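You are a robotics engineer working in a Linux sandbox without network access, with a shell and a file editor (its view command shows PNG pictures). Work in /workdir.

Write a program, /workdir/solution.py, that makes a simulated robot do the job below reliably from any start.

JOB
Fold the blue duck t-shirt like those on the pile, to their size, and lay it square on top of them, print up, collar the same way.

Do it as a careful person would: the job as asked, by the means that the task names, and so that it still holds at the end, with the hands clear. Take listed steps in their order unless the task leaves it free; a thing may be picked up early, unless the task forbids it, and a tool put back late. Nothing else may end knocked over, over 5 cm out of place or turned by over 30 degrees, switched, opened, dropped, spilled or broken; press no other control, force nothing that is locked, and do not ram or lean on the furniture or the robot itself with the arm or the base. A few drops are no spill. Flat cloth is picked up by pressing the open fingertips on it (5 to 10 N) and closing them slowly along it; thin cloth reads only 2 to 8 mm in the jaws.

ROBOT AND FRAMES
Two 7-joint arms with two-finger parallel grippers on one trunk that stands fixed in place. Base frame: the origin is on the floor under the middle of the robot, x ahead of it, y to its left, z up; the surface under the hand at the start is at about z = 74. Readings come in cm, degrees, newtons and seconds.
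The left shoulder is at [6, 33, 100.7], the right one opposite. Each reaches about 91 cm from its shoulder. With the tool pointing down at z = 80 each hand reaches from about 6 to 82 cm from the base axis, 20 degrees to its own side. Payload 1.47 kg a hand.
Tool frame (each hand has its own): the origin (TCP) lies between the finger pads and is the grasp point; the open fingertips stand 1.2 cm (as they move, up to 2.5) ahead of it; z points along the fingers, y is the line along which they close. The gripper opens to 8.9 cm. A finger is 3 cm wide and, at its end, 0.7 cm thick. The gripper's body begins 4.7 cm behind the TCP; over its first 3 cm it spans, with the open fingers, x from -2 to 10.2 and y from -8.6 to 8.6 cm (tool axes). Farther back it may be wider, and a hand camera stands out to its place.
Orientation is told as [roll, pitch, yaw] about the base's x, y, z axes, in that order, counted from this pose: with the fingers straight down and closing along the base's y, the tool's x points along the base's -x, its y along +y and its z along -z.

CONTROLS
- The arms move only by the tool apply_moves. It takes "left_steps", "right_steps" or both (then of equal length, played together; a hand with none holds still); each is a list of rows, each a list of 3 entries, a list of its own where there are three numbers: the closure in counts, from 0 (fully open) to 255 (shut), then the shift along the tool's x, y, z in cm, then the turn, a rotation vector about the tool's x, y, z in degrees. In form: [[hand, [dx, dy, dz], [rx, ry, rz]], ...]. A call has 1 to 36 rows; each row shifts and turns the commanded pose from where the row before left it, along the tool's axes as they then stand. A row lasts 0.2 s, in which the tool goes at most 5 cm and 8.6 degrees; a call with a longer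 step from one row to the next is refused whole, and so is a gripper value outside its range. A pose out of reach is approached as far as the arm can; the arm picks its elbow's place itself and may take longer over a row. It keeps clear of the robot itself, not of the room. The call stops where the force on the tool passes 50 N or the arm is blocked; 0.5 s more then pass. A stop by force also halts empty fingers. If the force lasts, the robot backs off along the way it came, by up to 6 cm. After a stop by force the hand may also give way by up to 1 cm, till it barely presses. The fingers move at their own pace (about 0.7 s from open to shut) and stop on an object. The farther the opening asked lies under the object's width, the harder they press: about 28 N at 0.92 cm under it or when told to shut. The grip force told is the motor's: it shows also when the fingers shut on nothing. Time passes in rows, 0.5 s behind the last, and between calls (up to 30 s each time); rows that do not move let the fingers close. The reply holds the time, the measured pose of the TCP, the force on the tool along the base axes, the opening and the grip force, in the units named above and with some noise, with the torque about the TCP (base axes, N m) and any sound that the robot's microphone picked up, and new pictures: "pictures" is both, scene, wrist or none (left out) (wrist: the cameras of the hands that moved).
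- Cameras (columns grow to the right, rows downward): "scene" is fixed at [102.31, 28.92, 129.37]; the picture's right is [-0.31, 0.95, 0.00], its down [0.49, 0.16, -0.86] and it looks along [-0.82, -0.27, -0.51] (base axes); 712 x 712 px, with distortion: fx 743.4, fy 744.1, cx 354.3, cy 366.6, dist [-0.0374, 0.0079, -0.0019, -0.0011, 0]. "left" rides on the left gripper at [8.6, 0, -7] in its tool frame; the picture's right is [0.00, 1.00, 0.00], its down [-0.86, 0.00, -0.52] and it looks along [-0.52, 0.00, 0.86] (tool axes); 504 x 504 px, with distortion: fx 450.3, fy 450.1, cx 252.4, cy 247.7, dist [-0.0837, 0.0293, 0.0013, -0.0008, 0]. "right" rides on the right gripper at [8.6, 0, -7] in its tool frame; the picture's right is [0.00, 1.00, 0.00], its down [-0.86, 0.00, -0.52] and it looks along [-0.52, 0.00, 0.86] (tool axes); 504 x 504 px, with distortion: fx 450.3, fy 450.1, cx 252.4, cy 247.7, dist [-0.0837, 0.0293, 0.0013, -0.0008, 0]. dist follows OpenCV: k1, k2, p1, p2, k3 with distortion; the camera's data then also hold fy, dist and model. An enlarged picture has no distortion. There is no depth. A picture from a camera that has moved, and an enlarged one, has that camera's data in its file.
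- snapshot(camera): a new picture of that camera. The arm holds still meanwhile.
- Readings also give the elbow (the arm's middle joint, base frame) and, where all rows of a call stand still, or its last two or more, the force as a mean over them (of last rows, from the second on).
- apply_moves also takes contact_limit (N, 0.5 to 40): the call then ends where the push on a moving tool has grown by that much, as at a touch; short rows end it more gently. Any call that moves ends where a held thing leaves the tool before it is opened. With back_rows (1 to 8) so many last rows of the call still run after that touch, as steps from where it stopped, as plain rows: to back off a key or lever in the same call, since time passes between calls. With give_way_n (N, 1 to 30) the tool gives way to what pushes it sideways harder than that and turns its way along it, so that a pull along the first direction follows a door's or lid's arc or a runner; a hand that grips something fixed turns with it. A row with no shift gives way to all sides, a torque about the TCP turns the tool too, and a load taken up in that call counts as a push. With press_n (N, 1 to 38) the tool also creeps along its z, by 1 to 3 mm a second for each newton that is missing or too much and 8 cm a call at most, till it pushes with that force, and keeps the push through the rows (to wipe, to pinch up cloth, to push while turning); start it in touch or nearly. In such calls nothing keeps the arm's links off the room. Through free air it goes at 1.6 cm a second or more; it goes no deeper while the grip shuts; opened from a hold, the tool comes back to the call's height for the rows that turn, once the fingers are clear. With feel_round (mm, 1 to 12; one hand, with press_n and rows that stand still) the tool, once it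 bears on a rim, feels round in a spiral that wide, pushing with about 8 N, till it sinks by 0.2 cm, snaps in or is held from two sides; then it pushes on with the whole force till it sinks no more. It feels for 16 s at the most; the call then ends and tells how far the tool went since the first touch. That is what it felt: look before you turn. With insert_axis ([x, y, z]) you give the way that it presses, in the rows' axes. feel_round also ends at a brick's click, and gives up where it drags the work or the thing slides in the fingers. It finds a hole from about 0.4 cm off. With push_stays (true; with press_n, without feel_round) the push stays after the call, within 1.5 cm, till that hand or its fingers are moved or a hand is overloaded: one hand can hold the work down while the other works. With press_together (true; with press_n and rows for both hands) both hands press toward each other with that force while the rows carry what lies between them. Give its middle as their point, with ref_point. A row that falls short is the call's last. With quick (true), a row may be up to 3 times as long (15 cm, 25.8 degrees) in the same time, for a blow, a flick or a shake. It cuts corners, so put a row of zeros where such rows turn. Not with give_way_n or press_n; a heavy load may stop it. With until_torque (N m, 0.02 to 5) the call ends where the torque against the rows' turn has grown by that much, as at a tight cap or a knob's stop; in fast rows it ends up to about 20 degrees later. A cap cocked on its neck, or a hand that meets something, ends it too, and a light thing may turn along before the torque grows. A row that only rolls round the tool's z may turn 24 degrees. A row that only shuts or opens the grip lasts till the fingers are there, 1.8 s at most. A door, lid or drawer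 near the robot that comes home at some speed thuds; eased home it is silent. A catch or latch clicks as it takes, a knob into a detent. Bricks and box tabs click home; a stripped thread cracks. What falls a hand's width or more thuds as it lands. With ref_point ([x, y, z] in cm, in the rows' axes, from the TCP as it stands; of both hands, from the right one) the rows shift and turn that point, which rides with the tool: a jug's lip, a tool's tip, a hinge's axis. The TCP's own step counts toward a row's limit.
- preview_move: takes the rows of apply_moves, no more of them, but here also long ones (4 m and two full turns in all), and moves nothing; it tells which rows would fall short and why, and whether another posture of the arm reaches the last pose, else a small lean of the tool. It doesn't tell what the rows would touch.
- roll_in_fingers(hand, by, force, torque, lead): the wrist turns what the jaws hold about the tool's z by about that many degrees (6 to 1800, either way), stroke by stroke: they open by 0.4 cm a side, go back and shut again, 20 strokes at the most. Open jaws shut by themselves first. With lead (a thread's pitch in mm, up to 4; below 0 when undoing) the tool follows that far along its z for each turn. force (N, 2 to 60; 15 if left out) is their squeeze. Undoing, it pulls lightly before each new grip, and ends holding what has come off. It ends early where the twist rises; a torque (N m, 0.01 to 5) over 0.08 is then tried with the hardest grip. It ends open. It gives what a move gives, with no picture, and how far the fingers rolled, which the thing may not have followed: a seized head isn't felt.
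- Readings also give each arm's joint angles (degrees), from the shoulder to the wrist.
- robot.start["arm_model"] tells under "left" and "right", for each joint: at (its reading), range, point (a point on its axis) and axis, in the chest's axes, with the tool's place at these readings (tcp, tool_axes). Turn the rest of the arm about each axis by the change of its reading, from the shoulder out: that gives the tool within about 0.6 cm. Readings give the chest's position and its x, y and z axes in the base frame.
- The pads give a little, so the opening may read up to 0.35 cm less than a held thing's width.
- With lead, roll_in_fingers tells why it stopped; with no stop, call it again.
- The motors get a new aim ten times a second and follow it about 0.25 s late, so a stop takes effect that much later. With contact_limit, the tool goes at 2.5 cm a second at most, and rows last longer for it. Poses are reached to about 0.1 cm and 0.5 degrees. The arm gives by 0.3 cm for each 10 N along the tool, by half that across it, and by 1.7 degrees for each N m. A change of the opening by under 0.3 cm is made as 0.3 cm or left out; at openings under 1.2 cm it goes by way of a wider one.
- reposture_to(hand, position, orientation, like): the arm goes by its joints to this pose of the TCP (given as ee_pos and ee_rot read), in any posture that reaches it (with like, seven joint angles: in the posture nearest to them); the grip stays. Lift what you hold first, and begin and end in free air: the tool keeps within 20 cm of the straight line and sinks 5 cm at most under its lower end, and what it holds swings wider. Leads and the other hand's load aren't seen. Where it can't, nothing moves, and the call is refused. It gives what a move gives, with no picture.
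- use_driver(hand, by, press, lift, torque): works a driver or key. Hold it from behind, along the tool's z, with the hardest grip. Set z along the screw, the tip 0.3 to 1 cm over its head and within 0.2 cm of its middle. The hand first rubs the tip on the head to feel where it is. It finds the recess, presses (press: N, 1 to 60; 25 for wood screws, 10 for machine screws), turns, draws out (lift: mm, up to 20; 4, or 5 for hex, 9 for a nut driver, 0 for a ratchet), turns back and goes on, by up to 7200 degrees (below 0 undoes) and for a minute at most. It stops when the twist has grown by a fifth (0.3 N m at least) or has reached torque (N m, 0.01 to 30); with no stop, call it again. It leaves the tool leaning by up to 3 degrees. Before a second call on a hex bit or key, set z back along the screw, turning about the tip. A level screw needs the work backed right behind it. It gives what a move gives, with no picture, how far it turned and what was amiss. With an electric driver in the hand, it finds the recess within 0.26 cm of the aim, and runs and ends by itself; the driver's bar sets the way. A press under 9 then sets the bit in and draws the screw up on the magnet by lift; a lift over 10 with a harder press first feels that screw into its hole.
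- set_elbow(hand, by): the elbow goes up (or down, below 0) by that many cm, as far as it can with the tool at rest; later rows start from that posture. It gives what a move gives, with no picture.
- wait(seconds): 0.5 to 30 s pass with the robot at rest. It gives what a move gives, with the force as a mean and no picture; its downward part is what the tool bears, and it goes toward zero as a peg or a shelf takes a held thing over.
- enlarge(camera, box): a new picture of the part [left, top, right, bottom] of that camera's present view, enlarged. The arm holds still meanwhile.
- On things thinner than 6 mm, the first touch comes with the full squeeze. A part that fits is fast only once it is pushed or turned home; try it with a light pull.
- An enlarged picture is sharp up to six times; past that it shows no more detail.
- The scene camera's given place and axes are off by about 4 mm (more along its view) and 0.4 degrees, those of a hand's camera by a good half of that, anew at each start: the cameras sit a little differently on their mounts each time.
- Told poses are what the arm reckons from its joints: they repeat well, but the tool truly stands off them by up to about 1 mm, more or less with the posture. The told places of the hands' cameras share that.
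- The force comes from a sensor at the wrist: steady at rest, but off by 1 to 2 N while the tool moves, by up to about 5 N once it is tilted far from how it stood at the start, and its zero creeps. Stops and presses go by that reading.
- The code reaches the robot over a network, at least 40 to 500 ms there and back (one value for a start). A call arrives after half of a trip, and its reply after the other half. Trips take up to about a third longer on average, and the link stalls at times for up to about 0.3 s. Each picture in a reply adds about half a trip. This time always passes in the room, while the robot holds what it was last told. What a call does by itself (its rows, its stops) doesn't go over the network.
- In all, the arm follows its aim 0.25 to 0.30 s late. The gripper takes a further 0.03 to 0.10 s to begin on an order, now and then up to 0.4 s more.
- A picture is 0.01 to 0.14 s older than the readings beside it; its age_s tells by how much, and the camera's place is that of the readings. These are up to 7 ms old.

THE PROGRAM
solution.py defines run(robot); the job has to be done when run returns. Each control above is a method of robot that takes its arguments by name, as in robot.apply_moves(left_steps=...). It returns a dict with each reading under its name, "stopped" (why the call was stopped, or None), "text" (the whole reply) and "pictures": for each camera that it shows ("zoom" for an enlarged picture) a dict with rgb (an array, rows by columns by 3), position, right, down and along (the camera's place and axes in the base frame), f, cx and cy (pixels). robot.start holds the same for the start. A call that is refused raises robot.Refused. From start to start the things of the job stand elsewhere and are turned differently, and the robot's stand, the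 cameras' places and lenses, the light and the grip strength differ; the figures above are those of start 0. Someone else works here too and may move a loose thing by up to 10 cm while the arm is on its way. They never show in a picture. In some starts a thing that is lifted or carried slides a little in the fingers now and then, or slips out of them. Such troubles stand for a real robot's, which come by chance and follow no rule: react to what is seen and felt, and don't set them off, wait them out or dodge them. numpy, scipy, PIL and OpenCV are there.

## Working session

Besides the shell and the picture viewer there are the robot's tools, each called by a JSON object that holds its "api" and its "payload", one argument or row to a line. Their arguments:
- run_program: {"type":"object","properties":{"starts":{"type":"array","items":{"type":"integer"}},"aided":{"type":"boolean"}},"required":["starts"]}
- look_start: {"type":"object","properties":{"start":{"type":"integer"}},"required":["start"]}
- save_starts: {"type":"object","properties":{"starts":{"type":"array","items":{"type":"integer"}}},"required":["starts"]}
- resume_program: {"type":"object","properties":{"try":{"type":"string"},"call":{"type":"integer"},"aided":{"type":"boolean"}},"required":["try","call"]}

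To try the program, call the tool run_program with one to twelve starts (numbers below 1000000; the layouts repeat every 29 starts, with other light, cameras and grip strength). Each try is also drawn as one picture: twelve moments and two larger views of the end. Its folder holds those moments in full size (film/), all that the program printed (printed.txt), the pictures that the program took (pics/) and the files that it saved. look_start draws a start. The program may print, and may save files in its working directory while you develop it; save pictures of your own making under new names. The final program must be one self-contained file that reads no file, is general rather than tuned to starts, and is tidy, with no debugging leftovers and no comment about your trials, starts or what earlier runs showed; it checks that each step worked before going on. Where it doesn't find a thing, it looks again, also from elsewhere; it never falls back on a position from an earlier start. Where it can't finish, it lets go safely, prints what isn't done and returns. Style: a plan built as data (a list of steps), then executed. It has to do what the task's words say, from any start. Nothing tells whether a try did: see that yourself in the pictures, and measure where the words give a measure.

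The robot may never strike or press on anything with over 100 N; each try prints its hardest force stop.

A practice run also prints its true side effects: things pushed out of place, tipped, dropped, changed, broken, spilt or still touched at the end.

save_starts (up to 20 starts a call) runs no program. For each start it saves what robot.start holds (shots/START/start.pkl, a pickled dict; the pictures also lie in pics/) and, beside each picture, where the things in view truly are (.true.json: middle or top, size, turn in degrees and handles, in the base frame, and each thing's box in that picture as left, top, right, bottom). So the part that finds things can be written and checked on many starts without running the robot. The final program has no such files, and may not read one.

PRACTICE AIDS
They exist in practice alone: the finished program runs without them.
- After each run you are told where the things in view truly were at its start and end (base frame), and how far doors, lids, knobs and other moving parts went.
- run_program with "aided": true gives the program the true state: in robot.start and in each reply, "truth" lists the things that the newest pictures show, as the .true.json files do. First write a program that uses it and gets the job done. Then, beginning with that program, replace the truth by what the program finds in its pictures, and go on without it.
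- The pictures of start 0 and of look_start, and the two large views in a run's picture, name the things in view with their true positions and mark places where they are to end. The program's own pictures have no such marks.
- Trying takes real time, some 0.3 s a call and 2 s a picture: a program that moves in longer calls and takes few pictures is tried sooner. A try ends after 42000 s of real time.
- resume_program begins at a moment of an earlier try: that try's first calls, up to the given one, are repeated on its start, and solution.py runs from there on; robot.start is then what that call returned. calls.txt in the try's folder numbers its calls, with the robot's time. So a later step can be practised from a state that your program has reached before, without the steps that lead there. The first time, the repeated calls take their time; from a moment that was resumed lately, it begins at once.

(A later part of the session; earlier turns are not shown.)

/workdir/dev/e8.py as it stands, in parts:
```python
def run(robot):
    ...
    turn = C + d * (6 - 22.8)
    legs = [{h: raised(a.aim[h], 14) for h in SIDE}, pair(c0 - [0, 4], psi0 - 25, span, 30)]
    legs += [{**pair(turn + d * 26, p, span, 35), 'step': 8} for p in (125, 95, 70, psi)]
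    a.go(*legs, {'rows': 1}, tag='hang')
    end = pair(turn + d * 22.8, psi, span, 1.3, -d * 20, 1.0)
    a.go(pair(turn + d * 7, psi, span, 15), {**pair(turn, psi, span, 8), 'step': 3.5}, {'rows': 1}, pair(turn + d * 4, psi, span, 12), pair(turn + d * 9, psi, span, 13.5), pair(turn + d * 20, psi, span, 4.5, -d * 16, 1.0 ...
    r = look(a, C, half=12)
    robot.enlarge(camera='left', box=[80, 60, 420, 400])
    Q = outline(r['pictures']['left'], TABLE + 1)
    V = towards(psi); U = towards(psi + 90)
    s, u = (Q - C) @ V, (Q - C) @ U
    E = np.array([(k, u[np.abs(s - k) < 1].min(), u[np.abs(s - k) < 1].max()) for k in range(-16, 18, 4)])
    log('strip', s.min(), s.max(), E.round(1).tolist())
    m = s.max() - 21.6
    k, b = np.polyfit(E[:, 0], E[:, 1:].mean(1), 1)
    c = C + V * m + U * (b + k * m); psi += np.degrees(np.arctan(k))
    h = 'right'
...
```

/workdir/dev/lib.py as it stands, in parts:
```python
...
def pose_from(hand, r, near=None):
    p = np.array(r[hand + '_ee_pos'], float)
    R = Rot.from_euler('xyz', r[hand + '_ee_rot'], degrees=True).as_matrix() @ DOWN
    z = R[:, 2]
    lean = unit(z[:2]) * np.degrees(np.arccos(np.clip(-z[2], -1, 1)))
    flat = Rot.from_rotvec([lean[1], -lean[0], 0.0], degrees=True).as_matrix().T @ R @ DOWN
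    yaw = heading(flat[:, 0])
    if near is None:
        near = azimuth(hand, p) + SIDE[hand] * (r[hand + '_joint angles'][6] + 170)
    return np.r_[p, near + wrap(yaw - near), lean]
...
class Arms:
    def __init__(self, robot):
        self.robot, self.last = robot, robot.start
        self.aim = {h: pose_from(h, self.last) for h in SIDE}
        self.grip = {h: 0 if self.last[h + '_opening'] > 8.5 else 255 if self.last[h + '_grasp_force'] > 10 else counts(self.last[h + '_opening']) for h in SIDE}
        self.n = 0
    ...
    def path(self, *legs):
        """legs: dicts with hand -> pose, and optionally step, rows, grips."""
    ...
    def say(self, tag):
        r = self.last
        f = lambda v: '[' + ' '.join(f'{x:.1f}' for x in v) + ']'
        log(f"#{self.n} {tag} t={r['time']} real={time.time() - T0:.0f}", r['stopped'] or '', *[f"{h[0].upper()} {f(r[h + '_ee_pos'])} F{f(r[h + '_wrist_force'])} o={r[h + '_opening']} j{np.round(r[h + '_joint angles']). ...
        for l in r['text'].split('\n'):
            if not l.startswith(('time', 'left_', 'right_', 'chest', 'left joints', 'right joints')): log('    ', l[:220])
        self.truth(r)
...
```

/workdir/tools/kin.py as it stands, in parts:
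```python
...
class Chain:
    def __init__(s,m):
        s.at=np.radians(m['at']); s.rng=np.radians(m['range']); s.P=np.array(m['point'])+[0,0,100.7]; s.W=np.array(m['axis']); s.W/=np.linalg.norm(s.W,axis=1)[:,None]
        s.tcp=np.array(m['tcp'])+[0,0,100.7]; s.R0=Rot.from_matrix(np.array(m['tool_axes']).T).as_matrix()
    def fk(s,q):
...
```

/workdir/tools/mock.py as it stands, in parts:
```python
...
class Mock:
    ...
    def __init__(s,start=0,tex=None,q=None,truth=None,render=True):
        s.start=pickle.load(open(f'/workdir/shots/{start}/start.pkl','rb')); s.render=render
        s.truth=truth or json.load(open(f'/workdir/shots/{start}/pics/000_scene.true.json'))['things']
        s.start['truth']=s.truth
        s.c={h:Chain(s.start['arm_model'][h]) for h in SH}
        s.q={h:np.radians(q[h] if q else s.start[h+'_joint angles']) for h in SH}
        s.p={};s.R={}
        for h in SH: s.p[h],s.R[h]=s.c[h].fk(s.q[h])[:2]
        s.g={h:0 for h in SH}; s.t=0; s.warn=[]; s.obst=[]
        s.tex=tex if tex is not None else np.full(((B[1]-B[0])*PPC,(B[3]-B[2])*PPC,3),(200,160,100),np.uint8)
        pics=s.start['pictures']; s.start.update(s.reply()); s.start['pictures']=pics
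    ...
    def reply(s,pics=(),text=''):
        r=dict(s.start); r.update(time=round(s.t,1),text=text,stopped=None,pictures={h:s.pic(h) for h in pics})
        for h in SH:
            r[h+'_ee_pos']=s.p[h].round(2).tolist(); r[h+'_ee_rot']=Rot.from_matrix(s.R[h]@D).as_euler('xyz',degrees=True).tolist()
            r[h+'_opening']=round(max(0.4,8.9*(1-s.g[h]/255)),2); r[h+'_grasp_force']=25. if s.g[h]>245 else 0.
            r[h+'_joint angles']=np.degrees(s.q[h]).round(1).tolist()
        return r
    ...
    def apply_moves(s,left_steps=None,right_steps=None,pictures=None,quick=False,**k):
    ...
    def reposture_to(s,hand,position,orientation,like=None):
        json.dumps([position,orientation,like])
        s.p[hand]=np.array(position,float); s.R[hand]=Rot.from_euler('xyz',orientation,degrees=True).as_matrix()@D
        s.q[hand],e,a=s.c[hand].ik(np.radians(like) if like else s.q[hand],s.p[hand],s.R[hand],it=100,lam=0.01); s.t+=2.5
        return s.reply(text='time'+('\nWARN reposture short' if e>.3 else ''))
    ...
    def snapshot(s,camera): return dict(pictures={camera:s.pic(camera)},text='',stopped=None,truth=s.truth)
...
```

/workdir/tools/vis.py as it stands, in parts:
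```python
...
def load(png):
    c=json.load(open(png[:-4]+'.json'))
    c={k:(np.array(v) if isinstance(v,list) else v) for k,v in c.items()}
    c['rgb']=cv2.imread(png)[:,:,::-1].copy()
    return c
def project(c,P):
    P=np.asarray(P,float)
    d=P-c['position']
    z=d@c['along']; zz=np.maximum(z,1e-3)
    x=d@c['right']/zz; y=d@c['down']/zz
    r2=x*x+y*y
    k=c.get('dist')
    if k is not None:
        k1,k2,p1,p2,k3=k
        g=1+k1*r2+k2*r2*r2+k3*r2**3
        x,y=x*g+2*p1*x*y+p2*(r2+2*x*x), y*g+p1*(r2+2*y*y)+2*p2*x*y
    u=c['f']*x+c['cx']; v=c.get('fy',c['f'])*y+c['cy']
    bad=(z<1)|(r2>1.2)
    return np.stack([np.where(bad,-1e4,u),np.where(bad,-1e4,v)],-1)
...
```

View /workdir/tmp/a.png

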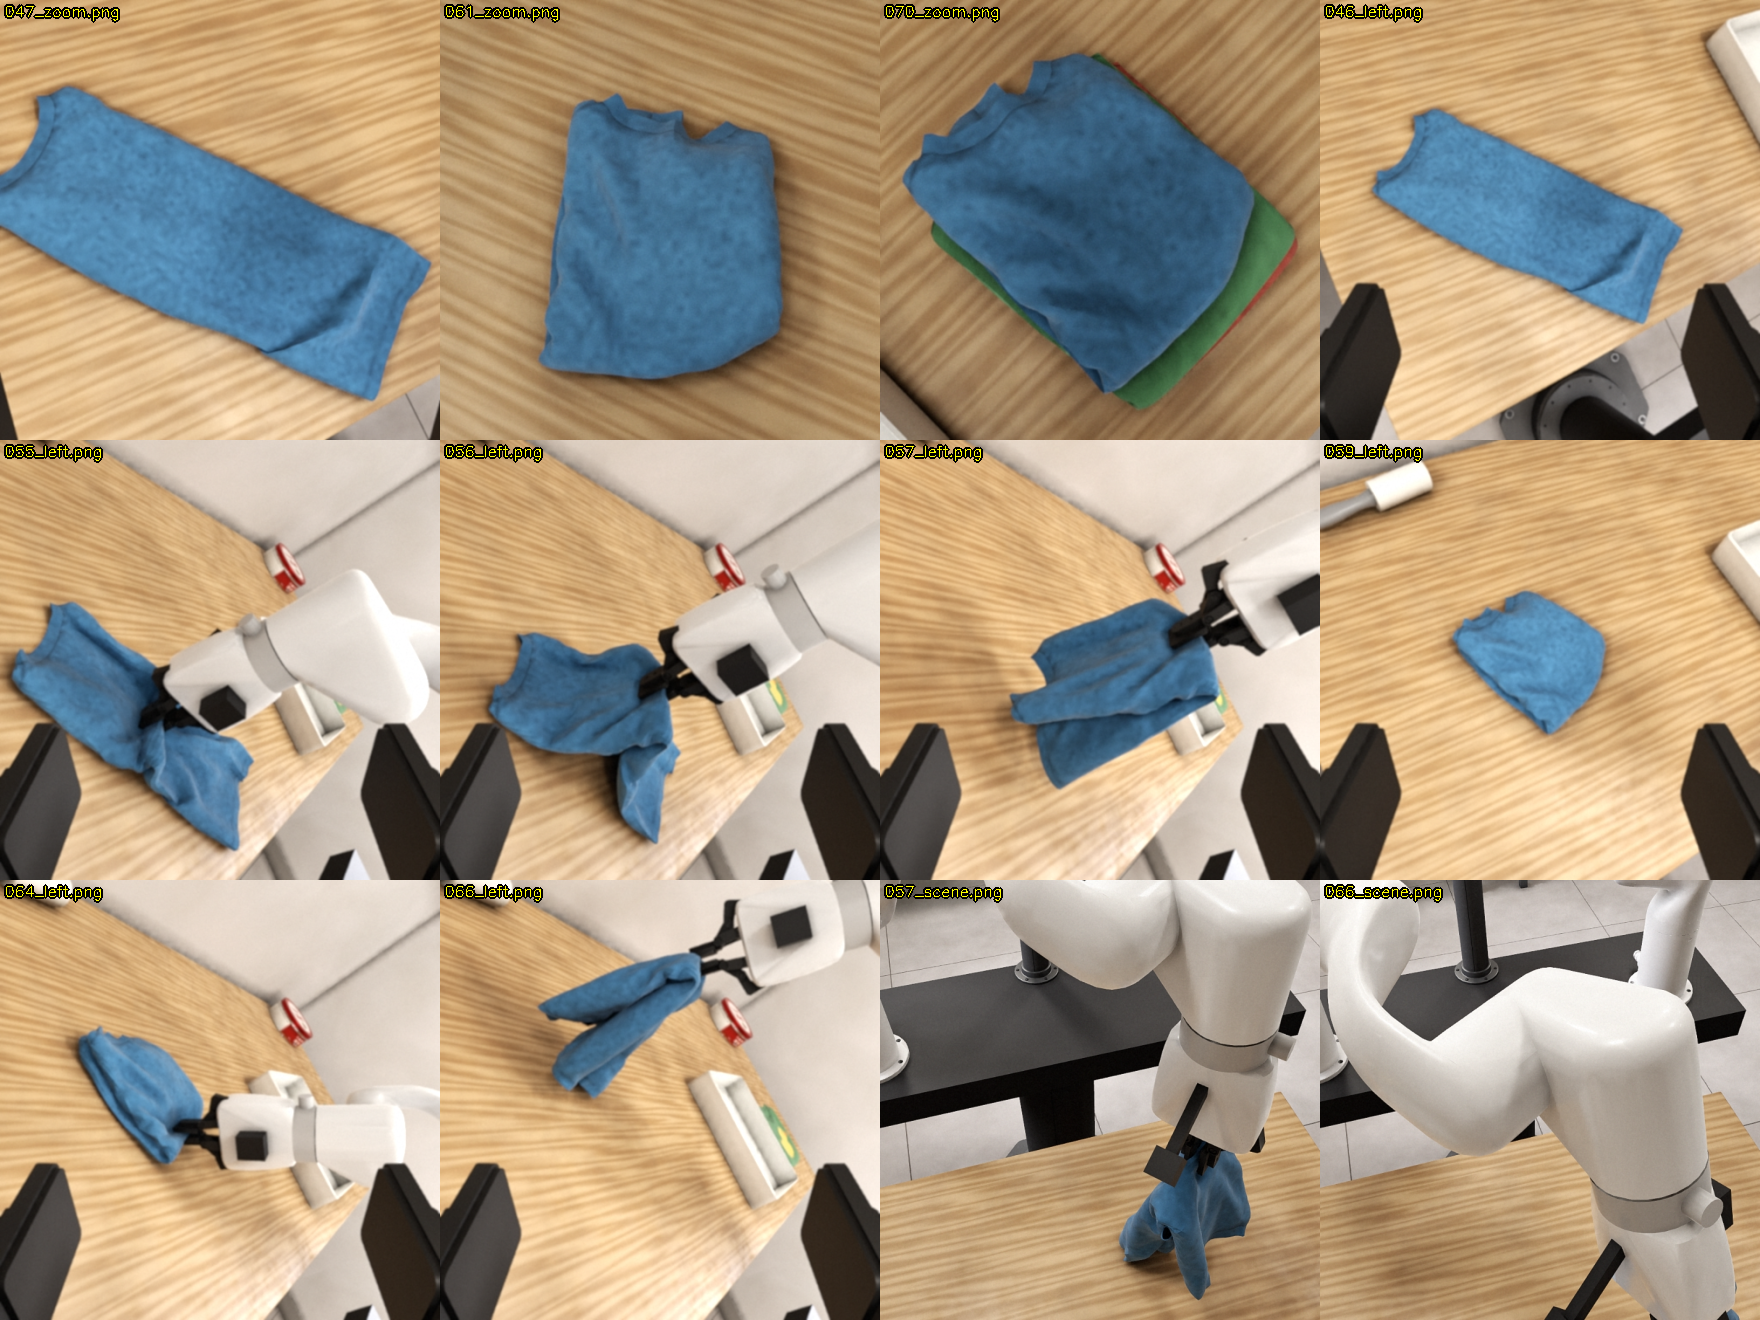

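```bash
cd /workdir; cat > dev/p1.py <<'E'
"""Fold the blue duck t-shirt and lay it square on the pile.

The tray is slid aside to make room. The shirt is passed from corner to corner until its neck
shows, laid flat by the shoulders, folded at the sides and in half, and carried to the pile.
Then the tray goes back. Lengths are in cm, angles in degrees, places in the base frame.
"""
import re
from collections import namedtuple
from itertools import product

import cv2
import numpy as np
from scipy import ndimage
from scipy.spatial.transform import Rotation
import time  # dev
T0 = time.time()  # dev
def log(*a):  # dev
    with open('log.txt', 'a') as f: print(*[np.round(x, 1).tolist() if isinstance(x, (np.ndarray, float)) else x for x in a], file=f)  # dev

HANDS = ('left', 'right')
OTHER = {'left': 'right', 'right': 'left'}
SIDE = {'left': 1, 'right': -1}
SHOULDER = {'left': np.array([6.0, 33.0, 100.7]), 'right': np.array([6.0, -33.0, 100.7])}
DOWN = np.diag([-1.0, 1.0, -1.0])   # the tool's axes with the fingers straight down
OPEN = 8.9                          # widest opening
TIP = 2.45                          # from the TCP to the shut fingertips
UPRIGHT = np.zeros(2)
PPC = 8                             # pixels per cm in views from above

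TRAY_SIZE = np.array([25.0, 32.0])
TRAY_HEIGHT = 6.5
BODY_WIDTH, BODY_LENGTH, NECK_WIDTH = 31.5, 42.5, 10.5
TOLERANCE = 2.5


class Setback(Exception):
    """A step did not have the result that it should have."""


# ---------------------------------------------------------------- plane geometry

def norm(v):
    return np.linalg.norm(v, axis=-1)


def unit(v):
    return np.asarray(v, float) / max(norm(v), 1e-9)


def heading(v):
    return np.degrees(np.arctan2(v[..., 1], v[..., 0]))


def towards(angle):
    return np.stack([np.cos(np.radians(angle)), np.sin(np.radians(angle))], -1)


def frame(angle):
    """Rows: the direction of that heading and the one to its left."""
    return towards(np.array([angle, angle + 90.0]))


def wrap(angle, period=360.0):
    return (angle + period / 2) % period - period / 2


def excess(value, limit):
    return np.maximum(value - limit, 0.0)


# ---------------------------------------------------------------- tool poses
# A pose is [x, y, z, yaw, lean x, lean y]. The fingers close across the yaw's heading; the lean
# points the way the fingertips do, and its length is their angle from straight down.

def axes_of(pose):
    pose = np.asarray(pose, float)
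    zero = np.zeros(pose.shape[:-1])
    lean = Rotation.from_rotvec(np.stack([pose[..., 5], -pose[..., 4], zero], -1), degrees=True)
    yaw = Rotation.from_rotvec(np.stack([zero, zero, pose[..., 3]], -1), degrees=True)
    return (lean * yaw).as_matrix() @ DOWN


def fingers(lean):
    """Direction of the fingers at a lean."""
    lean = np.radians(lean)
    angle = norm(lean)[..., None]
    return np.concatenate([lean * np.sinc(angle / np.pi), -np.cos(angle)], -1)


def outward(hand, point):
    return unit(np.asarray(point[:2]) - SHOULDER[hand][:2])


def radius(hand, point):
    return norm(np.asarray(point[:2]) - SHOULDER[hand][:2])


def easy_yaws(hand, point, yaw):
    """The two equivalent yaws that lie within the wrist's range, the more central one first."""
    middle = heading(outward(hand, point)) + 175 * SIDE[hand]
    turn = wrap(yaw - middle, 180)
    return middle + turn, middle + turn - np.copysign(180, turn)


def lean_to_reach(hand, tips, lean, way, most):
    """Adds to a lean, along a direction, until the wrist is within the arm's reach."""
    leans = lean + np.arange(0, most + 1, 2.0)[:, None] * way
    along = fingers(leans)
    wrist = tips - (24.7 + TIP) * along - SHOULDER[hand]
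    ahead = (wrist * along).sum(1)
    span = np.hypot(ahead, norm(wrist - along * ahead[:, None]) - 7.6)
    return leans[np.argmin(excess(span, 61.5))]


def tips_at(hand, point, z, yaw=None, lean=UPRIGHT):
    """Pose with the shut fingertips at a place, leaning outward as far as the reach asks."""
    tips = np.array([point[0], point[1], z])
    if yaw is None:
        yaw = heading(outward(hand, tips)) + 180 * SIDE[hand]
    lean = lean_to_reach(hand, tips, lean, outward(hand, tips), 80)
    return np.concatenate([tips - TIP * fingers(lean), [yaw], lean])


def view_pose(hand, point, z, target):
    """Pose with the TCP at a place and the hand's camera looking at a target."""
    pose = np.r_[point, z, tips_at(hand, point, z)[3], outward(hand, point) * 31]
    for _ in range(6):
        axes = axes_of(pose)
        miss = unit(target - pose[:3] - axes @ [8.6, 0, -7]) - axes @ [-0.52, 0, 0.86]
        pose[4:] += np.degrees(miss[:2])
    return pose


def touching(point, z, yaw, lean, opening):
    """Pose with the fingertips about a point and their lowest corner at a height."""
    pose = np.r_[point, 0.0, yaw, lean]
    axes = axes_of(pose)
    length = np.sqrt(5.5 ** 2 - (opening / 2 - 0.92) ** 2) - 3.0
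    pose[:2] -= axes[:2, 2] * length
    pose[2] = z + np.abs(axes[2]) @ [1.1, opening / 2 + 0.7, length]
    return pose


def shifted(poses, across=UPRIGHT, up=0.0):
    return {hand: pose + np.r_[across, up, 0, 0, 0] for hand, pose in poses.items()}


# ---------------------------------------------------------------- the arms

# A straight move of the named hands: opening in cm (None keeps it), longest row, fewest rows.
Leg = namedtuple('Leg', 'poses opening step rows', defaults=(None, 4.8, 1))


class Chain:
    """Kinematics of one arm, for many postures at once."""

    def __init__(self, model, chest):
        self.zero, self.limits = np.radians(model['at']), np.radians(model['range'])
        self.points = np.array(model['point']) + chest
        self.axes = np.array(model['axis']) / norm(model['axis'])[:, None]
        self.tcp = np.array(model['tcp']) + chest
        self.tool = Rotation.from_matrix(np.transpose(model['tool_axes'])).as_matrix()

    def forward(self, joints):
        turn, shift = np.tile(np.eye(3), (len(joints), 1, 1)), np.zeros((len(joints), 3))
        points, axes = [], []
        for point, axis, angle in zip(self.points, self.axes, (joints - self.zero).T):
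            points.append(turn @ point + shift)
            axes.append(turn @ axis)
            turn = turn @ Rotation.from_rotvec(angle[:, None] * axis).as_matrix()
            shift = points[-1] - turn @ point
        return turn @ self.tcp + shift, turn @ self.tool, np.stack(points, 1), np.stack(axes, 1)

    def follow(self, joints, poses):
        """Least joint motion toward the poses; gives the joints, the miss and balls on the arm."""
        goal = axes_of(poses)
        for last in (False, False, True):
            tcp, tool, points, axes = self.forward(joints)
            twist = Rotation.from_matrix(goal @ tool.transpose(0, 2, 1)).as_rotvec()
            miss = np.concatenate([(poses[:, :3] - tcp) / 100, twist], 1)
            if last:
                return joints, norm(miss) * 100, self.balls(tcp, tool, points, axes)
            rates = np.concatenate([np.cross(axes, tcp[:, None] - points) / 100, axes], 2)
            square = rates.transpose(0, 2, 1) @ rates + 1e-4 * np.eye(6)
            change = (rates @ np.linalg.solve(square, miss[..., None]))[..., 0]
            joints = np.clip(joints + np.clip(change, -0.5, 0.5), *self.limits.T)

    @staticmethod
    def balls(tcp, tool, points, axes):
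        def on_tool(*offset):
            return tcp + tool @ np.array(offset)
        wrist = points[:, 4]
        way = np.sign(((wrist - points[:, 3]) * axes[:, 4]).sum(1))[:, None]
        crook = wrist - 22 * way * axes[:, 4]
        links = [(points[:, 0], points[:, 2], 5.5, 4), (points[:, 3], crook, 5.5, 2),
                 (crook, wrist, 4.8, 4), (on_tool(0, 0, -24.7), on_tool(0, 0, -9), 4.6, 4),
                 (on_tool(0, -4, -6), on_tool(0, 4, -6), 2.4, 2),
                 (on_tool(8.6, 0, -8), on_tool(5, 0, -10), 2.6, 2)]
        balls = [(a + (b - a) * t, size) for a, b, size, n in links for t in np.linspace(0, 1, n)]
        return np.stack([middle for middle, _ in balls], 1), np.array([size for _, size in balls])


class Arms:
    """Moves both hands along legs, and tells beforehand how well a way suits the arms."""

    def __init__(self, robot):
        self.robot, self.reply = robot, robot.start
        chest = np.array(robot.start['chest position'])
        self.chains = {hand: Chain(robot.start['arm_model'][hand], chest) for hand in HANDS}
        self.aim = {hand: self.measured(hand) for hand in HANDS}
        self.opening = dict.fromkeys(HANDS, OPEN)

    def measured(self, hand, near_yaw=None):
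        place = np.array(self.reply[hand + '_ee_pos'])
        turn = Rotation.from_euler('xyz', self.reply[hand + '_ee_rot'], degrees=True)
        along = turn.apply([0, 0, -1])
        lean = unit(along[:2]) * np.degrees(np.arccos(np.clip(-along[2], -1, 1)))
        level = Rotation.from_rotvec([-lean[1], lean[0], 0], degrees=True) * turn
        if near_yaw is None:
            last_joint = self.reply[hand + '_joint angles'][6]
            near_yaw = heading(outward(hand, place)) + SIDE[hand] * (last_joint + 175)
        return np.r_[place, near_yaw + wrap(heading(level.apply([1, 0, 0])) - near_yaw), lean]

    def track(self, legs):
        """Cuts legs into rows, each row given as a leg of its own."""
        at, rows = dict(self.aim), []
        for leg in legs:
            turn = 7.5 if leg.step <= 5 else 18.0
            moves = {hand: pose - at[hand] for hand, pose in leg.poses.items()}
            need = [max(norm(d[:3]) / leg.step, norm(d[3:]) / turn) for d in moves.values()]
            count = int(np.ceil(max(leg.rows, *need) - 1e-6))
            rows += [Leg({hand: at[hand] + d * (i + 1) / count for hand, d in moves.items()},
                         leg.opening, leg.step) for i in range(count)]
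            at.update(leg.poses)
        return rows

    def go(self, legs, **options):
        """Plays the legs. Where a row falls short, the rest goes on from where the hands are."""
        rows, shortfalls = self.track(legs), 0
        while rows:
            part, rows = rows[:36], rows[36:]
            steps = {hand: [] for hand in HANDS if any(hand in row.poses for row in part)}
            openings = []
            for row in part:
                if row.opening is not None:
                    self.opening.update(dict.fromkeys(row.poses, row.opening))
                openings.append(dict(self.opening))
                for hand in steps:
                    a, b = self.aim[hand], row.poses.get(hand, self.aim[hand])
                    back = axes_of(a).T
                    turn = Rotation.from_matrix(back @ axes_of(b)).as_rotvec(degrees=True)
                    steps[hand].append([int(round(255 * (1 - self.opening[hand] / OPEN))),
                                        (back @ (b[:3] - a[:3])).tolist(), turn.tolist()])
                    self.aim[hand] = b
            quick = {'quick': True} if any(row.step > 5 for row in part) else {}
            self.reply = self.robot.apply_moves(
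                **{hand + '_steps': steps[hand] for hand in steps}, **quick, **options)
            self.say()  # dev
            short = re.search(r'out of reach.*?row (\d+)', self.reply['text'])
            if short or self.reply['stopped']:
                done = min(int(short.group(1)), len(part)) if short else 0
                for hand in steps:
                    near = part[done - 1].poses.get(hand, self.aim[hand])[3] if short else None
                    self.aim[hand] = self.measured(hand, near)
                if self.reply['stopped']:
                    if 'contact_limit' in options:
                        return
                    raise Setback('a move was stopped: %s' % self.reply['stopped'])
                shortfalls += 1
                self.opening = openings[done - 1]
                if shortfalls > 4:
                    raise Setback('a move was out of reach')
                rows = self.track(part[done:] + rows)

    def say(self, tag=''):  # dev
        r = self.reply  # dev
        f = lambda v: '[' + ' '.join(f'{x:.1f}' for x in v) + ']'  # dev
        log(f"  {tag} t={r['time']} real={time.time() - T0:.0f}", r['stopped'] or '', *[f"{h[0].upper()} {f(r[h + '_ee_pos'])} Fz{r[h + '_wrist_force'][2]:.0f} o={r[h + '_opening']} j{np.round(r[h + '_joint angles']).astype(int)}" for h in HANDS])  # dev
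        for l in r['text'].split('\n'):  # dev
            if not l.startswith(('time', 'left_', 'right_', 'chest', 'left joints', 'right joints')): log('    ', l[:220])  # dev

    def settle(self, poses):
        """Brings the hands to poses in free air with the elbows up, whichever hand can go first."""
        waiting, refusals = list(poses), 0
        while waiting:
            hand = waiting.pop(0)
            pose = poses[hand]
            bearing = heading(outward(hand, pose))
            like = [-SIDE[hand] * bearing, 0, 0, 110, 0, 55, SIDE[hand] * (pose[3] - bearing) - 180]
            angles = Rotation.from_matrix(axes_of(pose) @ DOWN).as_euler('xyz', degrees=True)
            try:
                self.reply = self.robot.reposture_to(
                    hand=hand, position=pose[:3].tolist(), orientation=angles.tolist(),
                    like=[float(angle) for angle in like])
                self.aim[hand] = self.measured(hand)
                self.say('settle')  # dev
            except self.robot.Refused as why:  # dev
                log('refused', hand, why)  # dev
                refusals += 1  # dev
                if refusals > 1: self.go([Leg({hand: pose}, step=9)])  # dev
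                else: waiting.append(hand)  # dev

    def holds(self, *hands):
        if any(self.reply[hand + '_opening'] < 0.12 for hand in hands):
            raise Setback('the fingers hold nothing')

    def picture(self, camera):
        return self.robot.snapshot(camera=camera)['pictures'][camera]

    def strain(self, ways, floor):
        """For each way (a list of legs), how near it takes the arms to their limits."""
        count = len(ways)
        joints = {hand: np.tile(np.radians(self.reply[hand + '_joint angles']), (count, 1))
                  for hand in HANDS}
        at = {hand: np.tile(self.aim[hand], (count, 1)) for hand in HANDS}
        worst = 0.0
        for legs in zip(*ways):
            moves = {hand: np.array([leg.poses.get(hand, a) for leg, a in zip(legs, at[hand])])
                     - at[hand] for hand in HANDS}
            parts = int(1 + max(max(norm(d[:, :3]).max() / 8, norm(d[:, 3:]).max() / 20)
                                for d in moves.values()))
            for _ in range(parts):
                faults, balls = [], {}
                for hand, chain in self.chains.items():
                    at[hand] = at[hand] + moves[hand] / parts
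                    before = joints[hand]
                    joints[hand], miss, balls[hand] = chain.follow(before, at[hand])
                    middles, sizes = balls[hand]
                    room = np.minimum(joints[hand] - chain.limits[:, 0],
                                      chain.limits[:, 1] - joints[hand]).min(1)
                    post = middles[:, 9:] - SHOULDER[hand]
                    post[..., 2] = excess(post[..., 2], 0)
                    faults += [6 * excess(miss, 0.8), excess(14, np.degrees(room)) / 2,
                               excess(32, np.degrees(joints[hand][:, 3])) / 3,
                               excess(np.degrees(abs(joints[hand] - before)).max(1), 25) / 6,
                               excess(5, np.degrees(joints[hand][:, 5])) / 10,
                               3 * excess(floor + 1, (middles[..., 2] - sizes).min(1)),
                               2 * excess(10, (norm(post) - sizes[9:]).min(1))]
                (a, a_size), (b, b_size) = balls.values()
                gap = (norm(a[:, :, None] - b[:, None]) - a_size[:, None] - b_size).min((1, 2))
                worst = np.maximum(worst, faults + [excess(6, gap) + 4 * excess(2.5, gap)])
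        self.worst = worst  # dev
        return worst.sum(0)

    def choose(self, options, floor):
        """Of options (cost, stages, ...), each stage a list of legs, the best one after its cost."""
        options = sorted(options, key=lambda option: option[0])[:320]
        costs = self.strain([sum(option[1], []) for option in options], floor)
        best = np.argmin(costs + [option[0] for option in options])
        log('choose', len(options), 'cost', float(options[best][0]), 'strain', float(costs[best]), {int(k): round(float(v), 1) for k, v in enumerate(self.worst[:, best]) if v > 0.3}, *options[best][2:])  # dev
        if costs[best] > 30:
            raise Setback('the arms cannot reach that')
        return options[best][1:]


E
cat > dev/p2.py <<'E'
# ---------------------------------------------------------------- pictures

def project(picture, points):
    offset = points - picture['position']
    depth = offset @ picture['along']
    x, y = (offset @ picture[axis] / np.maximum(depth, 1e-3) for axis in ('right', 'down'))
    r2 = x * x + y * y
    k1, k2, p1, p2, k3 = picture.get('dist', np.zeros(5))
    gain = 1 + r2 * (k1 + r2 * (k2 + r2 * k3))
    u = picture['f'] * (x * gain + 2 * p1 * x * y + p2 * (r2 + 2 * x * x)) + picture['cx']
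    v = picture.get('fy', picture['f']) * (y * gain + p1 * (r2 + 2 * y * y) + 2 * p2 * x * y)
    return np.where((depth < 1) | (r2 > 1.2), -1e4, u), v + picture['cy']


def colours(picture):
    """Masks of wood, blue, yellow and green, judged against the wood's colour in that picture."""
    r, g, b = np.moveaxis(cv2.GaussianBlur(picture['rgb'], (0, 0), 0.7) + 1.0, -1, 0)
    warm = (r > g) & (b < 0.75 * r) & (b < 0.88 * g) & (r > 50)
    red_share, blue_share = ((np.median((r / g)[warm]), np.median((b / g)[warm]))
                             if warm.mean() > 0.02 else (1.3, 0.62))
    yellow = (b / g < 0.7 * blue_share) & (r / g < 0.96 * red_share) & (r > 0.95 * g) & (g > 60)
    return {'wood': (b / r < 0.5 * (blue_share / red_share + 0.88)) & (r > g) & (r > 30),
            'blue': (b - r > 0.22 * b + 4) & (b > 0.9 * g),
            'yellow': ndimage.binary_opening(yellow, iterations=2),
            'green': (g > 1.08 * r) & (g > 1.2 * b) & (g > 30)}


class TopView:
    """The colour masks of a hand camera's picture, laid out on a level square about a middle."""

    def __init__(self, picture, middle, half, z):
        self.corner = np.asarray(middle, float) - half
        steps = np.arange(2 * half * PPC) / PPC
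        x, y = np.meshgrid(*(self.corner[:, None] + steps), indexing='ij')
        u, v = np.float32(project(picture, np.stack([x, y, np.full_like(x, z)], -1)))
        rows, columns = picture['rgb'].shape[:2]
        own_fingers = (v > 0.6 * rows) & (abs(u - columns / 2) > 0.29 * columns)
        self.seen = (u > 1) & (u < columns - 2) & (v > 1) & (v < rows - 2) & ~own_fingers
        self.masks = {name: cv2.remap(np.float32(mask), u, v, cv2.INTER_LINEAR) * self.seen
                      for name, mask in colours(picture).items()}

    def places(self, mask):
        return self.corner + np.argwhere(mask) / PPC

    def sample(self, image, places):
        index = np.round((places - self.corner) * PPC).astype(int)
        index = np.clip(index, 0, len(image) - 1)
        return image[index[..., 0], index[..., 1]]


def largest(mask):
    labels, count = ndimage.label(mask)
    return labels == 1 + np.argmax(np.bincount(labels.ravel())[1:]) if count else mask


# The outline runs anticlockwise in steps of STRIDE; duck holds the places where the print shows.
Cloth = namedtuple('Cloth', 'outline middle area duck whole')
STRIDE = 0.25


def find_cloth(pictures, middle, z, colour='blue', half=44):
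    """The garment of that colour as one or two pictures show it from above, or None."""
    views = [TopView(picture, middle, half, z) for picture in pictures]
    layers = [np.stack([np.maximum(view.masks[colour], view.masks['yellow']),
                        view.masks['yellow'], view.masks[colour], view.seen]) for view in views]
    if len(layers) == 2:
        a, b = (layer[:, ::2, ::2] for layer in layers)

        def misfit(shift):
            cloth, seen = np.roll(b[[0, 3]], shift, (1, 2))
            return (abs(a[0] - cloth) * a[3] * seen).sum() + norm(shift)
        shift = np.array(min(product(range(-4, 5), repeat=2), key=misfit))
        layers = [np.roll(layers[0], -shift, (1, 2)), np.roll(layers[1], shift, (1, 2))]
    cloth, duck, plain, seen = np.sum(layers, 0)
    mask = cv2.GaussianBlur(cloth / np.maximum(seen, 1), (0, 0), 1.0) > 0.5
    labels, count = ndimage.label(mask)
    weights = ndimage.sum(plain / np.maximum(seen, 1), labels, range(1, count + 1))
    if count == 0 or weights.max() < 25 * PPC ** 2:
        return None
    mask = ndimage.binary_fill_holes(labels == 1 + np.argmax(weights))
    contours = cv2.findContours(np.uint8(mask), cv2.RETR_EXTERNAL, cv2.CHAIN_APPROX_NONE)[0]
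    points = views[0].corner + max(contours, key=len)[:, 0, ::-1] / PPC
    if cv2.contourArea(np.float32(points), True) < 0:
        points = points[::-1]
    points = ndimage.gaussian_filter1d(points, 1.2, axis=0, mode='wrap')
    along = np.r_[0, np.cumsum(norm(np.diff(points, axis=0)))]
    marks = np.arange(0, along[-1], STRIDE)
    outline = np.stack([np.interp(marks, along, axis) for axis in points.T], 1)
    hidden = ndimage.binary_dilation(seen == 0, iterations=3, border_value=1)
    return Cloth(outline, views[0].places(mask).mean(0), mask.sum() / PPC ** 2,
                 views[0].places(mask & (duck > 0.5 * seen)), not (mask & hidden).any())


def find_edges(pictures, inside, z):
    """The table's front edge (x) and left edge (y), going out from a place on it."""
    views = [TopView(picture, inside, 50, z) for picture in pictures]
    wood = sum(view.masks['wood'] for view in views) / np.maximum(sum(v.seen for v in views), 1)
    top = largest(ndimage.binary_opening(wood > 0.5, iterations=4))
    rows, columns = (np.flatnonzero(top.sum(axis) > 12 * PPC) for axis in (1, 0))
    if len(rows) == 0 or len(columns) == 0:
        raise Setback('the table is not in view')
    return views[0].corner + np.array([rows[0], columns[-1]]) / PPC


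def find_tray(pictures, near, rim):
    """The tray's middle and the heading of its right wall's normal, from the rim's outer edge."""
    views = [TopView(picture, near, 42, rim) for picture in pictures]
    normals = np.repeat(towards(np.arange(4) * 90.0), 12, 0)
    run = np.tile(np.linspace(-0.85, 0.85, 12), 4)[:, None]
    edge = (normals + run * normals[:, ::-1]) * TRAY_SIZE / 2
    best = np.r_[near, -90.0]
    for reach, spacing, swing, tick, band in ((14, 1.0, 90, 4, 1.0), (1.2, 0.2, 4, 0.5, 0.4)):
        offsets = np.arange(-reach, reach + 0.01, spacing)
        middles = best[:2] + np.array(list(product(offsets, offsets)))
        woods = [cv2.GaussianBlur(view.masks['wood'], (0, 0), band * PPC / 2) for view in views]
        fits = []
        for angle in best[2] + np.arange(-swing, swing, tick):
            points, out = middles[:, None] + edge @ frame(angle), normals @ frame(angle)
            score = 0.0
            for view, wood, picture in zip(views, woods, pictures):
                # A wall that faces the camera hides the wood beside its rim.
                clear = ((points - picture['position'][:2]) * out).sum(-1) > -1
                clear &= view.sample(view.seen, points - out * band)
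                step = view.sample(wood, points + out * band) - view.sample(wood, points - out * band)
                score = score + (step * clear).mean(1)
            fits.append((score.max(), *middles[score.argmax()], angle))
        score, *best = max(fits)
        best = np.array(best)
    log('tray', best, 'score', round(float(score), 2))  # dev
    if score < 0.2:
        raise Setback('the tray is not in view')
    return np.r_[best[:2], wrap(best[2] + 90, 180) - 90]


# ---------------------------------------------------------------- reading an outline

# heading points from the body to the collar; ends are the outline's indices of the two corners.
Neck = namedtuple('Neck', 'misfit middle heading ends')
Box = namedtuple('Box', 'middle heading length width')


def find_neck(cloth, shoulders=True):
    """The best notch between two sharp corners, with a sloping shoulder on either side."""
    points = cloth.outline
    count = len(points)
    turn = wrap(heading(np.roll(points, -4, 0) - points) - heading(points - np.roll(points, 4, 0)))
    corners = np.flatnonzero((turn > 25) & (turn == ndimage.maximum_filter1d(turn, 7, mode='wrap')))
    best = Neck(np.inf, None, None, None)
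    for i, j in product(corners, corners):
        run, chord = (j - i) % count, norm(points[j] - points[i])
        if run * STRIDE > 17 or not 7 < chord < 13:
            continue
        middle, angle = (points[i] + points[j]) / 2, heading(points[j] - points[i]) - 90
        up, across = frame(angle) @ (points[(i + np.arange(-32, run + 33)) % count] - middle).T
        shape = np.clip(1 - (2 * across[32:-32] / chord) ** 2, 0, 1) ** 0.8
        depth = -(up[32:-32] @ shape) / (shape @ shape)
        misfit = ((np.std(up[32:-32] + depth * shape) / 0.3) ** 2 + ((chord - NECK_WIDTH) / 1.5) ** 2
                  + (excess(1.2, depth) / 0.3) ** 2 + (excess(depth, 2.4) / 0.8) ** 2
                  + (excess(60, turn[[i, j]]) ** 2).sum() / 25 ** 2)
        for part, way in ((slice(24, None, -1), -1), (slice(-25, None), 1)) if shoulders else ():
            line = np.stack([across[part] * way, -up[part]], 1)
            slope = heading(line[-1] - line[0])
            misfit += min((excess(abs(slope - 27), 10) / 12) ** 2
                          + (np.std(line @ towards(slope + 90)) / 0.35) ** 2
                          + (excess(abs(line[0, 1] - 1.3), 0.6) / 0.5) ** 2, 5)
        if misfit < best.misfit:
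            best = Neck(misfit, middle, angle, (i, j))
    return best


def cut(points, at):
    """Lowest and highest second coordinate of an outline where its first one has a value."""
    near = points[abs(points[:, 0] - at) < 0.4, 1]
    return (near.min(), near.max()) if len(near) else (0.0, 0.0)


def find_box(cloth, about):
    """The rectangle along an outline's sides, with its heading near a given one."""
    steps = np.roll(cloth.outline, -6, 0) - np.roll(cloth.outline, 6, 0)
    angle = about
    for window in (25, 12, 8):
        off = wrap(heading(steps) - angle, 90)
        angle += np.mean(off[abs(off) < window]) if (abs(off) < window).any() else 0
    points = cloth.outline @ frame(angle).T
    low, high = np.percentile(points, [1, 99], axis=0)
    return Box((low + high) / 2 @ frame(angle), angle, *(high - low))


def find_hem(cloth, neck):
    """The middle of the hem, if the shirt lies flat with both sleeves out; else None."""
    angle = neck.heading
    for _ in range(3):
        points = (cloth.outline - neck.middle) @ frame(angle).T
        sides = np.array([cut(points, -down) for down in (27, 30, 33, 36)])
        angle -= np.degrees(np.arctan2(sides.mean(), 31.5))
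    middle, widths = sides.mean(), sides[:, 1] - sides[:, 0]
    lengths = -np.array([cut(points[:, ::-1], middle + u)[0] for u in (-11, -6, 0, 6, 11)])
    sleeves = points[(points[:, 0] > -23) & (points[:, 0] < -5), 1]
    log('flat', float(angle), 'skew', float(wrap(angle - neck.heading)), 'widths', widths, 'lengths', lengths, 'sleeves', np.array([sleeves.min(), sleeves.max()]) if len(sleeves) else None, 'duck', len(cloth.duck) // PPC ** 2)  # dev
    if (widths.min() < BODY_WIDTH - 3 or widths.max() > BODY_WIDTH + 3 or len(sleeves) == 0
            or abs(lengths - BODY_LENGTH).max() > 3.5 or abs(wrap(angle - neck.heading)) > 15
            or min(-sleeves.min(), sleeves.max()) < BODY_WIDTH / 2 + 1):
        return None
    return neck.middle + np.array([-np.median(lengths), middle]) @ frame(angle)


def find_tip(cloth, way):
    """The outline's farthest point in a direction, and the direction from there into the cloth."""
    points = cloth.outline
    tip = points[np.argmax(points @ way)]
    return tip, unit(unit(points[norm(points - tip) < 5].mean(0) - tip) - 0.3 * way)


E
cat dev/p1.py dev/p2.py > tmp/per.py; cat > tmp/t1.py <<'E'
import sys,glob,json,time; sys.path[:0]=['/workdir/tools','/workdir/tmp']
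import vis,numpy as np,cv2,per
from per import *
per.log=lambda *a: None
np.set_printoptions(precision=1,suppress=True)
o=[]
for d in sorted(glob.glob('/workdir/runs/007_start*'),key=lambda d:int(d.split('start')[1])):
    s=int(d.split('start')[1]); pics=[vis.load(d+f'/pics/001_{h}.png') for h in ('left','right')]
    tr=[x for x in json.load(open(f'/workdir/shots/{s}/pics/000_scene.true.json'))['things'] if 'tray' in x['name']][0]
    t=time.time(); c=find_cloth(pics,[55,0],78); T=find_tray(pics,c.middle,80.5); E=find_edges(pics,c.middle,74)
    pp=vis.load(sorted(glob.glob(d+'/pics/00[23]_right.png'))[0]); g=find_cloth([pp],[52,-82],78.2,'green')
    b=find_box(g,0); n=find_neck(g,False)
    print(s,'tray err',T-[*tr['centre'][:2],tr['yaw']],'FL',E,'pile',b.middle,round(b.heading),round(b.length,1),round(b.width,1),'r',round(radius('right',b.middle)),'neck',round(n.misfit,1),n.heading and round(n.heading),'duck',len(g.duck)//64,g.duck.mean(0)-b.middle,g.whole,'fill',round(g.area/b.length/b.width,2),round(time.time()-t,1))
    m=colours(pp); im=pp['rgb'].copy(); im[m['wood']]//=3; im[m['yellow']]=(255,0,255); im[m['green']]=(0,255,0); o.append(cv2.resize(im,(280,280)))
    m=colours(pics[0]); im=pics[0]['rgb'].copy(); im[m['wood']]//=3; im[m['yellow']]=(255,0,255); im[m['green']]=(0,255,0); im[m['blue']]=(0,0,255); o.append(cv2.resize(im,(280,280)))
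cv2.imwrite('/workdir/tmp/a.png',np.vstack([np.hstack(o[i:i+6]) for i in range(0,24,6)])[:,:,::-1])
E
python3 tmp/t1.py
```

```text
0 tray err [ 0.   0.8 -0.5] FL [33.  42.7] pile [ 54.1 -73.4] 2 21.3 17.6 r 63 neck 1.6 2 duck 72 [-3.9 -0.3] True fill 0.94 0.7
1 tray err [-0.1  0.4 -1. ] FL [32.7 32.4] pile [ 53.6 -83.5] 2 21.3 17.6 r 69 neck 2.1 1 duck 75 [-3.9 -0. ] True fill 0.94 0.6
3 tray err [ 0.3 -0.  -1.5] FL [28.  16.9] pile [ 48.8 -98.5] 2 21.4 17.6 r 78 neck 1.2 2 duck 79 [-3.9 -0. ] True fill 0.94 0.7
4 tray err [ 0.  -0.1  1. ] FL [28.1 26.9] pile [ 49.3 -88.3] 2 21.5 17.7 r 70 neck 1.7 2 duck 70 [-3.9 -0.1] True fill 0.93 0.7
5 tray err [ 0.1 -0.1  0.5] FL [38.3 17.1] pile [ 59.  -98.4] 2 21.2 17.5 r 84 neck 1.5 2 duck 77 [-3.8 -0.1] True fill 0.94 0.7
7 tray err [ 0.3 -0.1  0. ] FL [23.1 42.5] pile [ 44.  -73.7] 2 21.5 17.7 r 56 neck 1.6 2 duck 77 [-3.9  0. ] True fill 0.94 0.7
9 tray err [-0.1  0.3 -1. ] FL [32.8 37.5] pile [ 53.8 -78.3] 2 21.4 17.6 r 66 neck 1.3 2 duck 72 [-3.9 -0. ] True fill 0.94 0.8
12 tray err [-0.1  0.1  0. ] FL [22.8 32.3] pile [ 44.1 -83.1] 2 21.2 17.5 r 63 neck 2.2 2 duck 69 [-3.9 -0.1] True fill 0.94 0.8
16 tray err [ 0.   0.4 -1.5] FL [17.6 27.2] pile [ 38.8 -88.3] 2 21.5 17.7 r 64 neck 1.5 2 duck 79 [-3.9 -0. ] True fill 0.94 0.7
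20 tray err [-0.2  0.2  0. ] FL [22.8 52.6] pile [ 43.8 -63. ] 2 21.3 17.6 r 48 neck 1.5 1 duck 56 [-3.7 -0.9] True fill 0.94 0.6
24 tray err [-0.1 -0.   0.5] FL [22.9 31.8] pile [ 43.8 -83.3] 2 21.6 17.8 r 63 neck 1.1 2 duck 71 [-3.9 -0.1] True fill 0.94 0.6
27 tray err [ 0.   0.2 -0.5] FL [17.8 27.7] pile [ 38.5 -88.2] 2 21.2 17.5 r 64 neck 1.4 1 duck 75 [-3.8 -0.1] True fill 0.93 0.7
```

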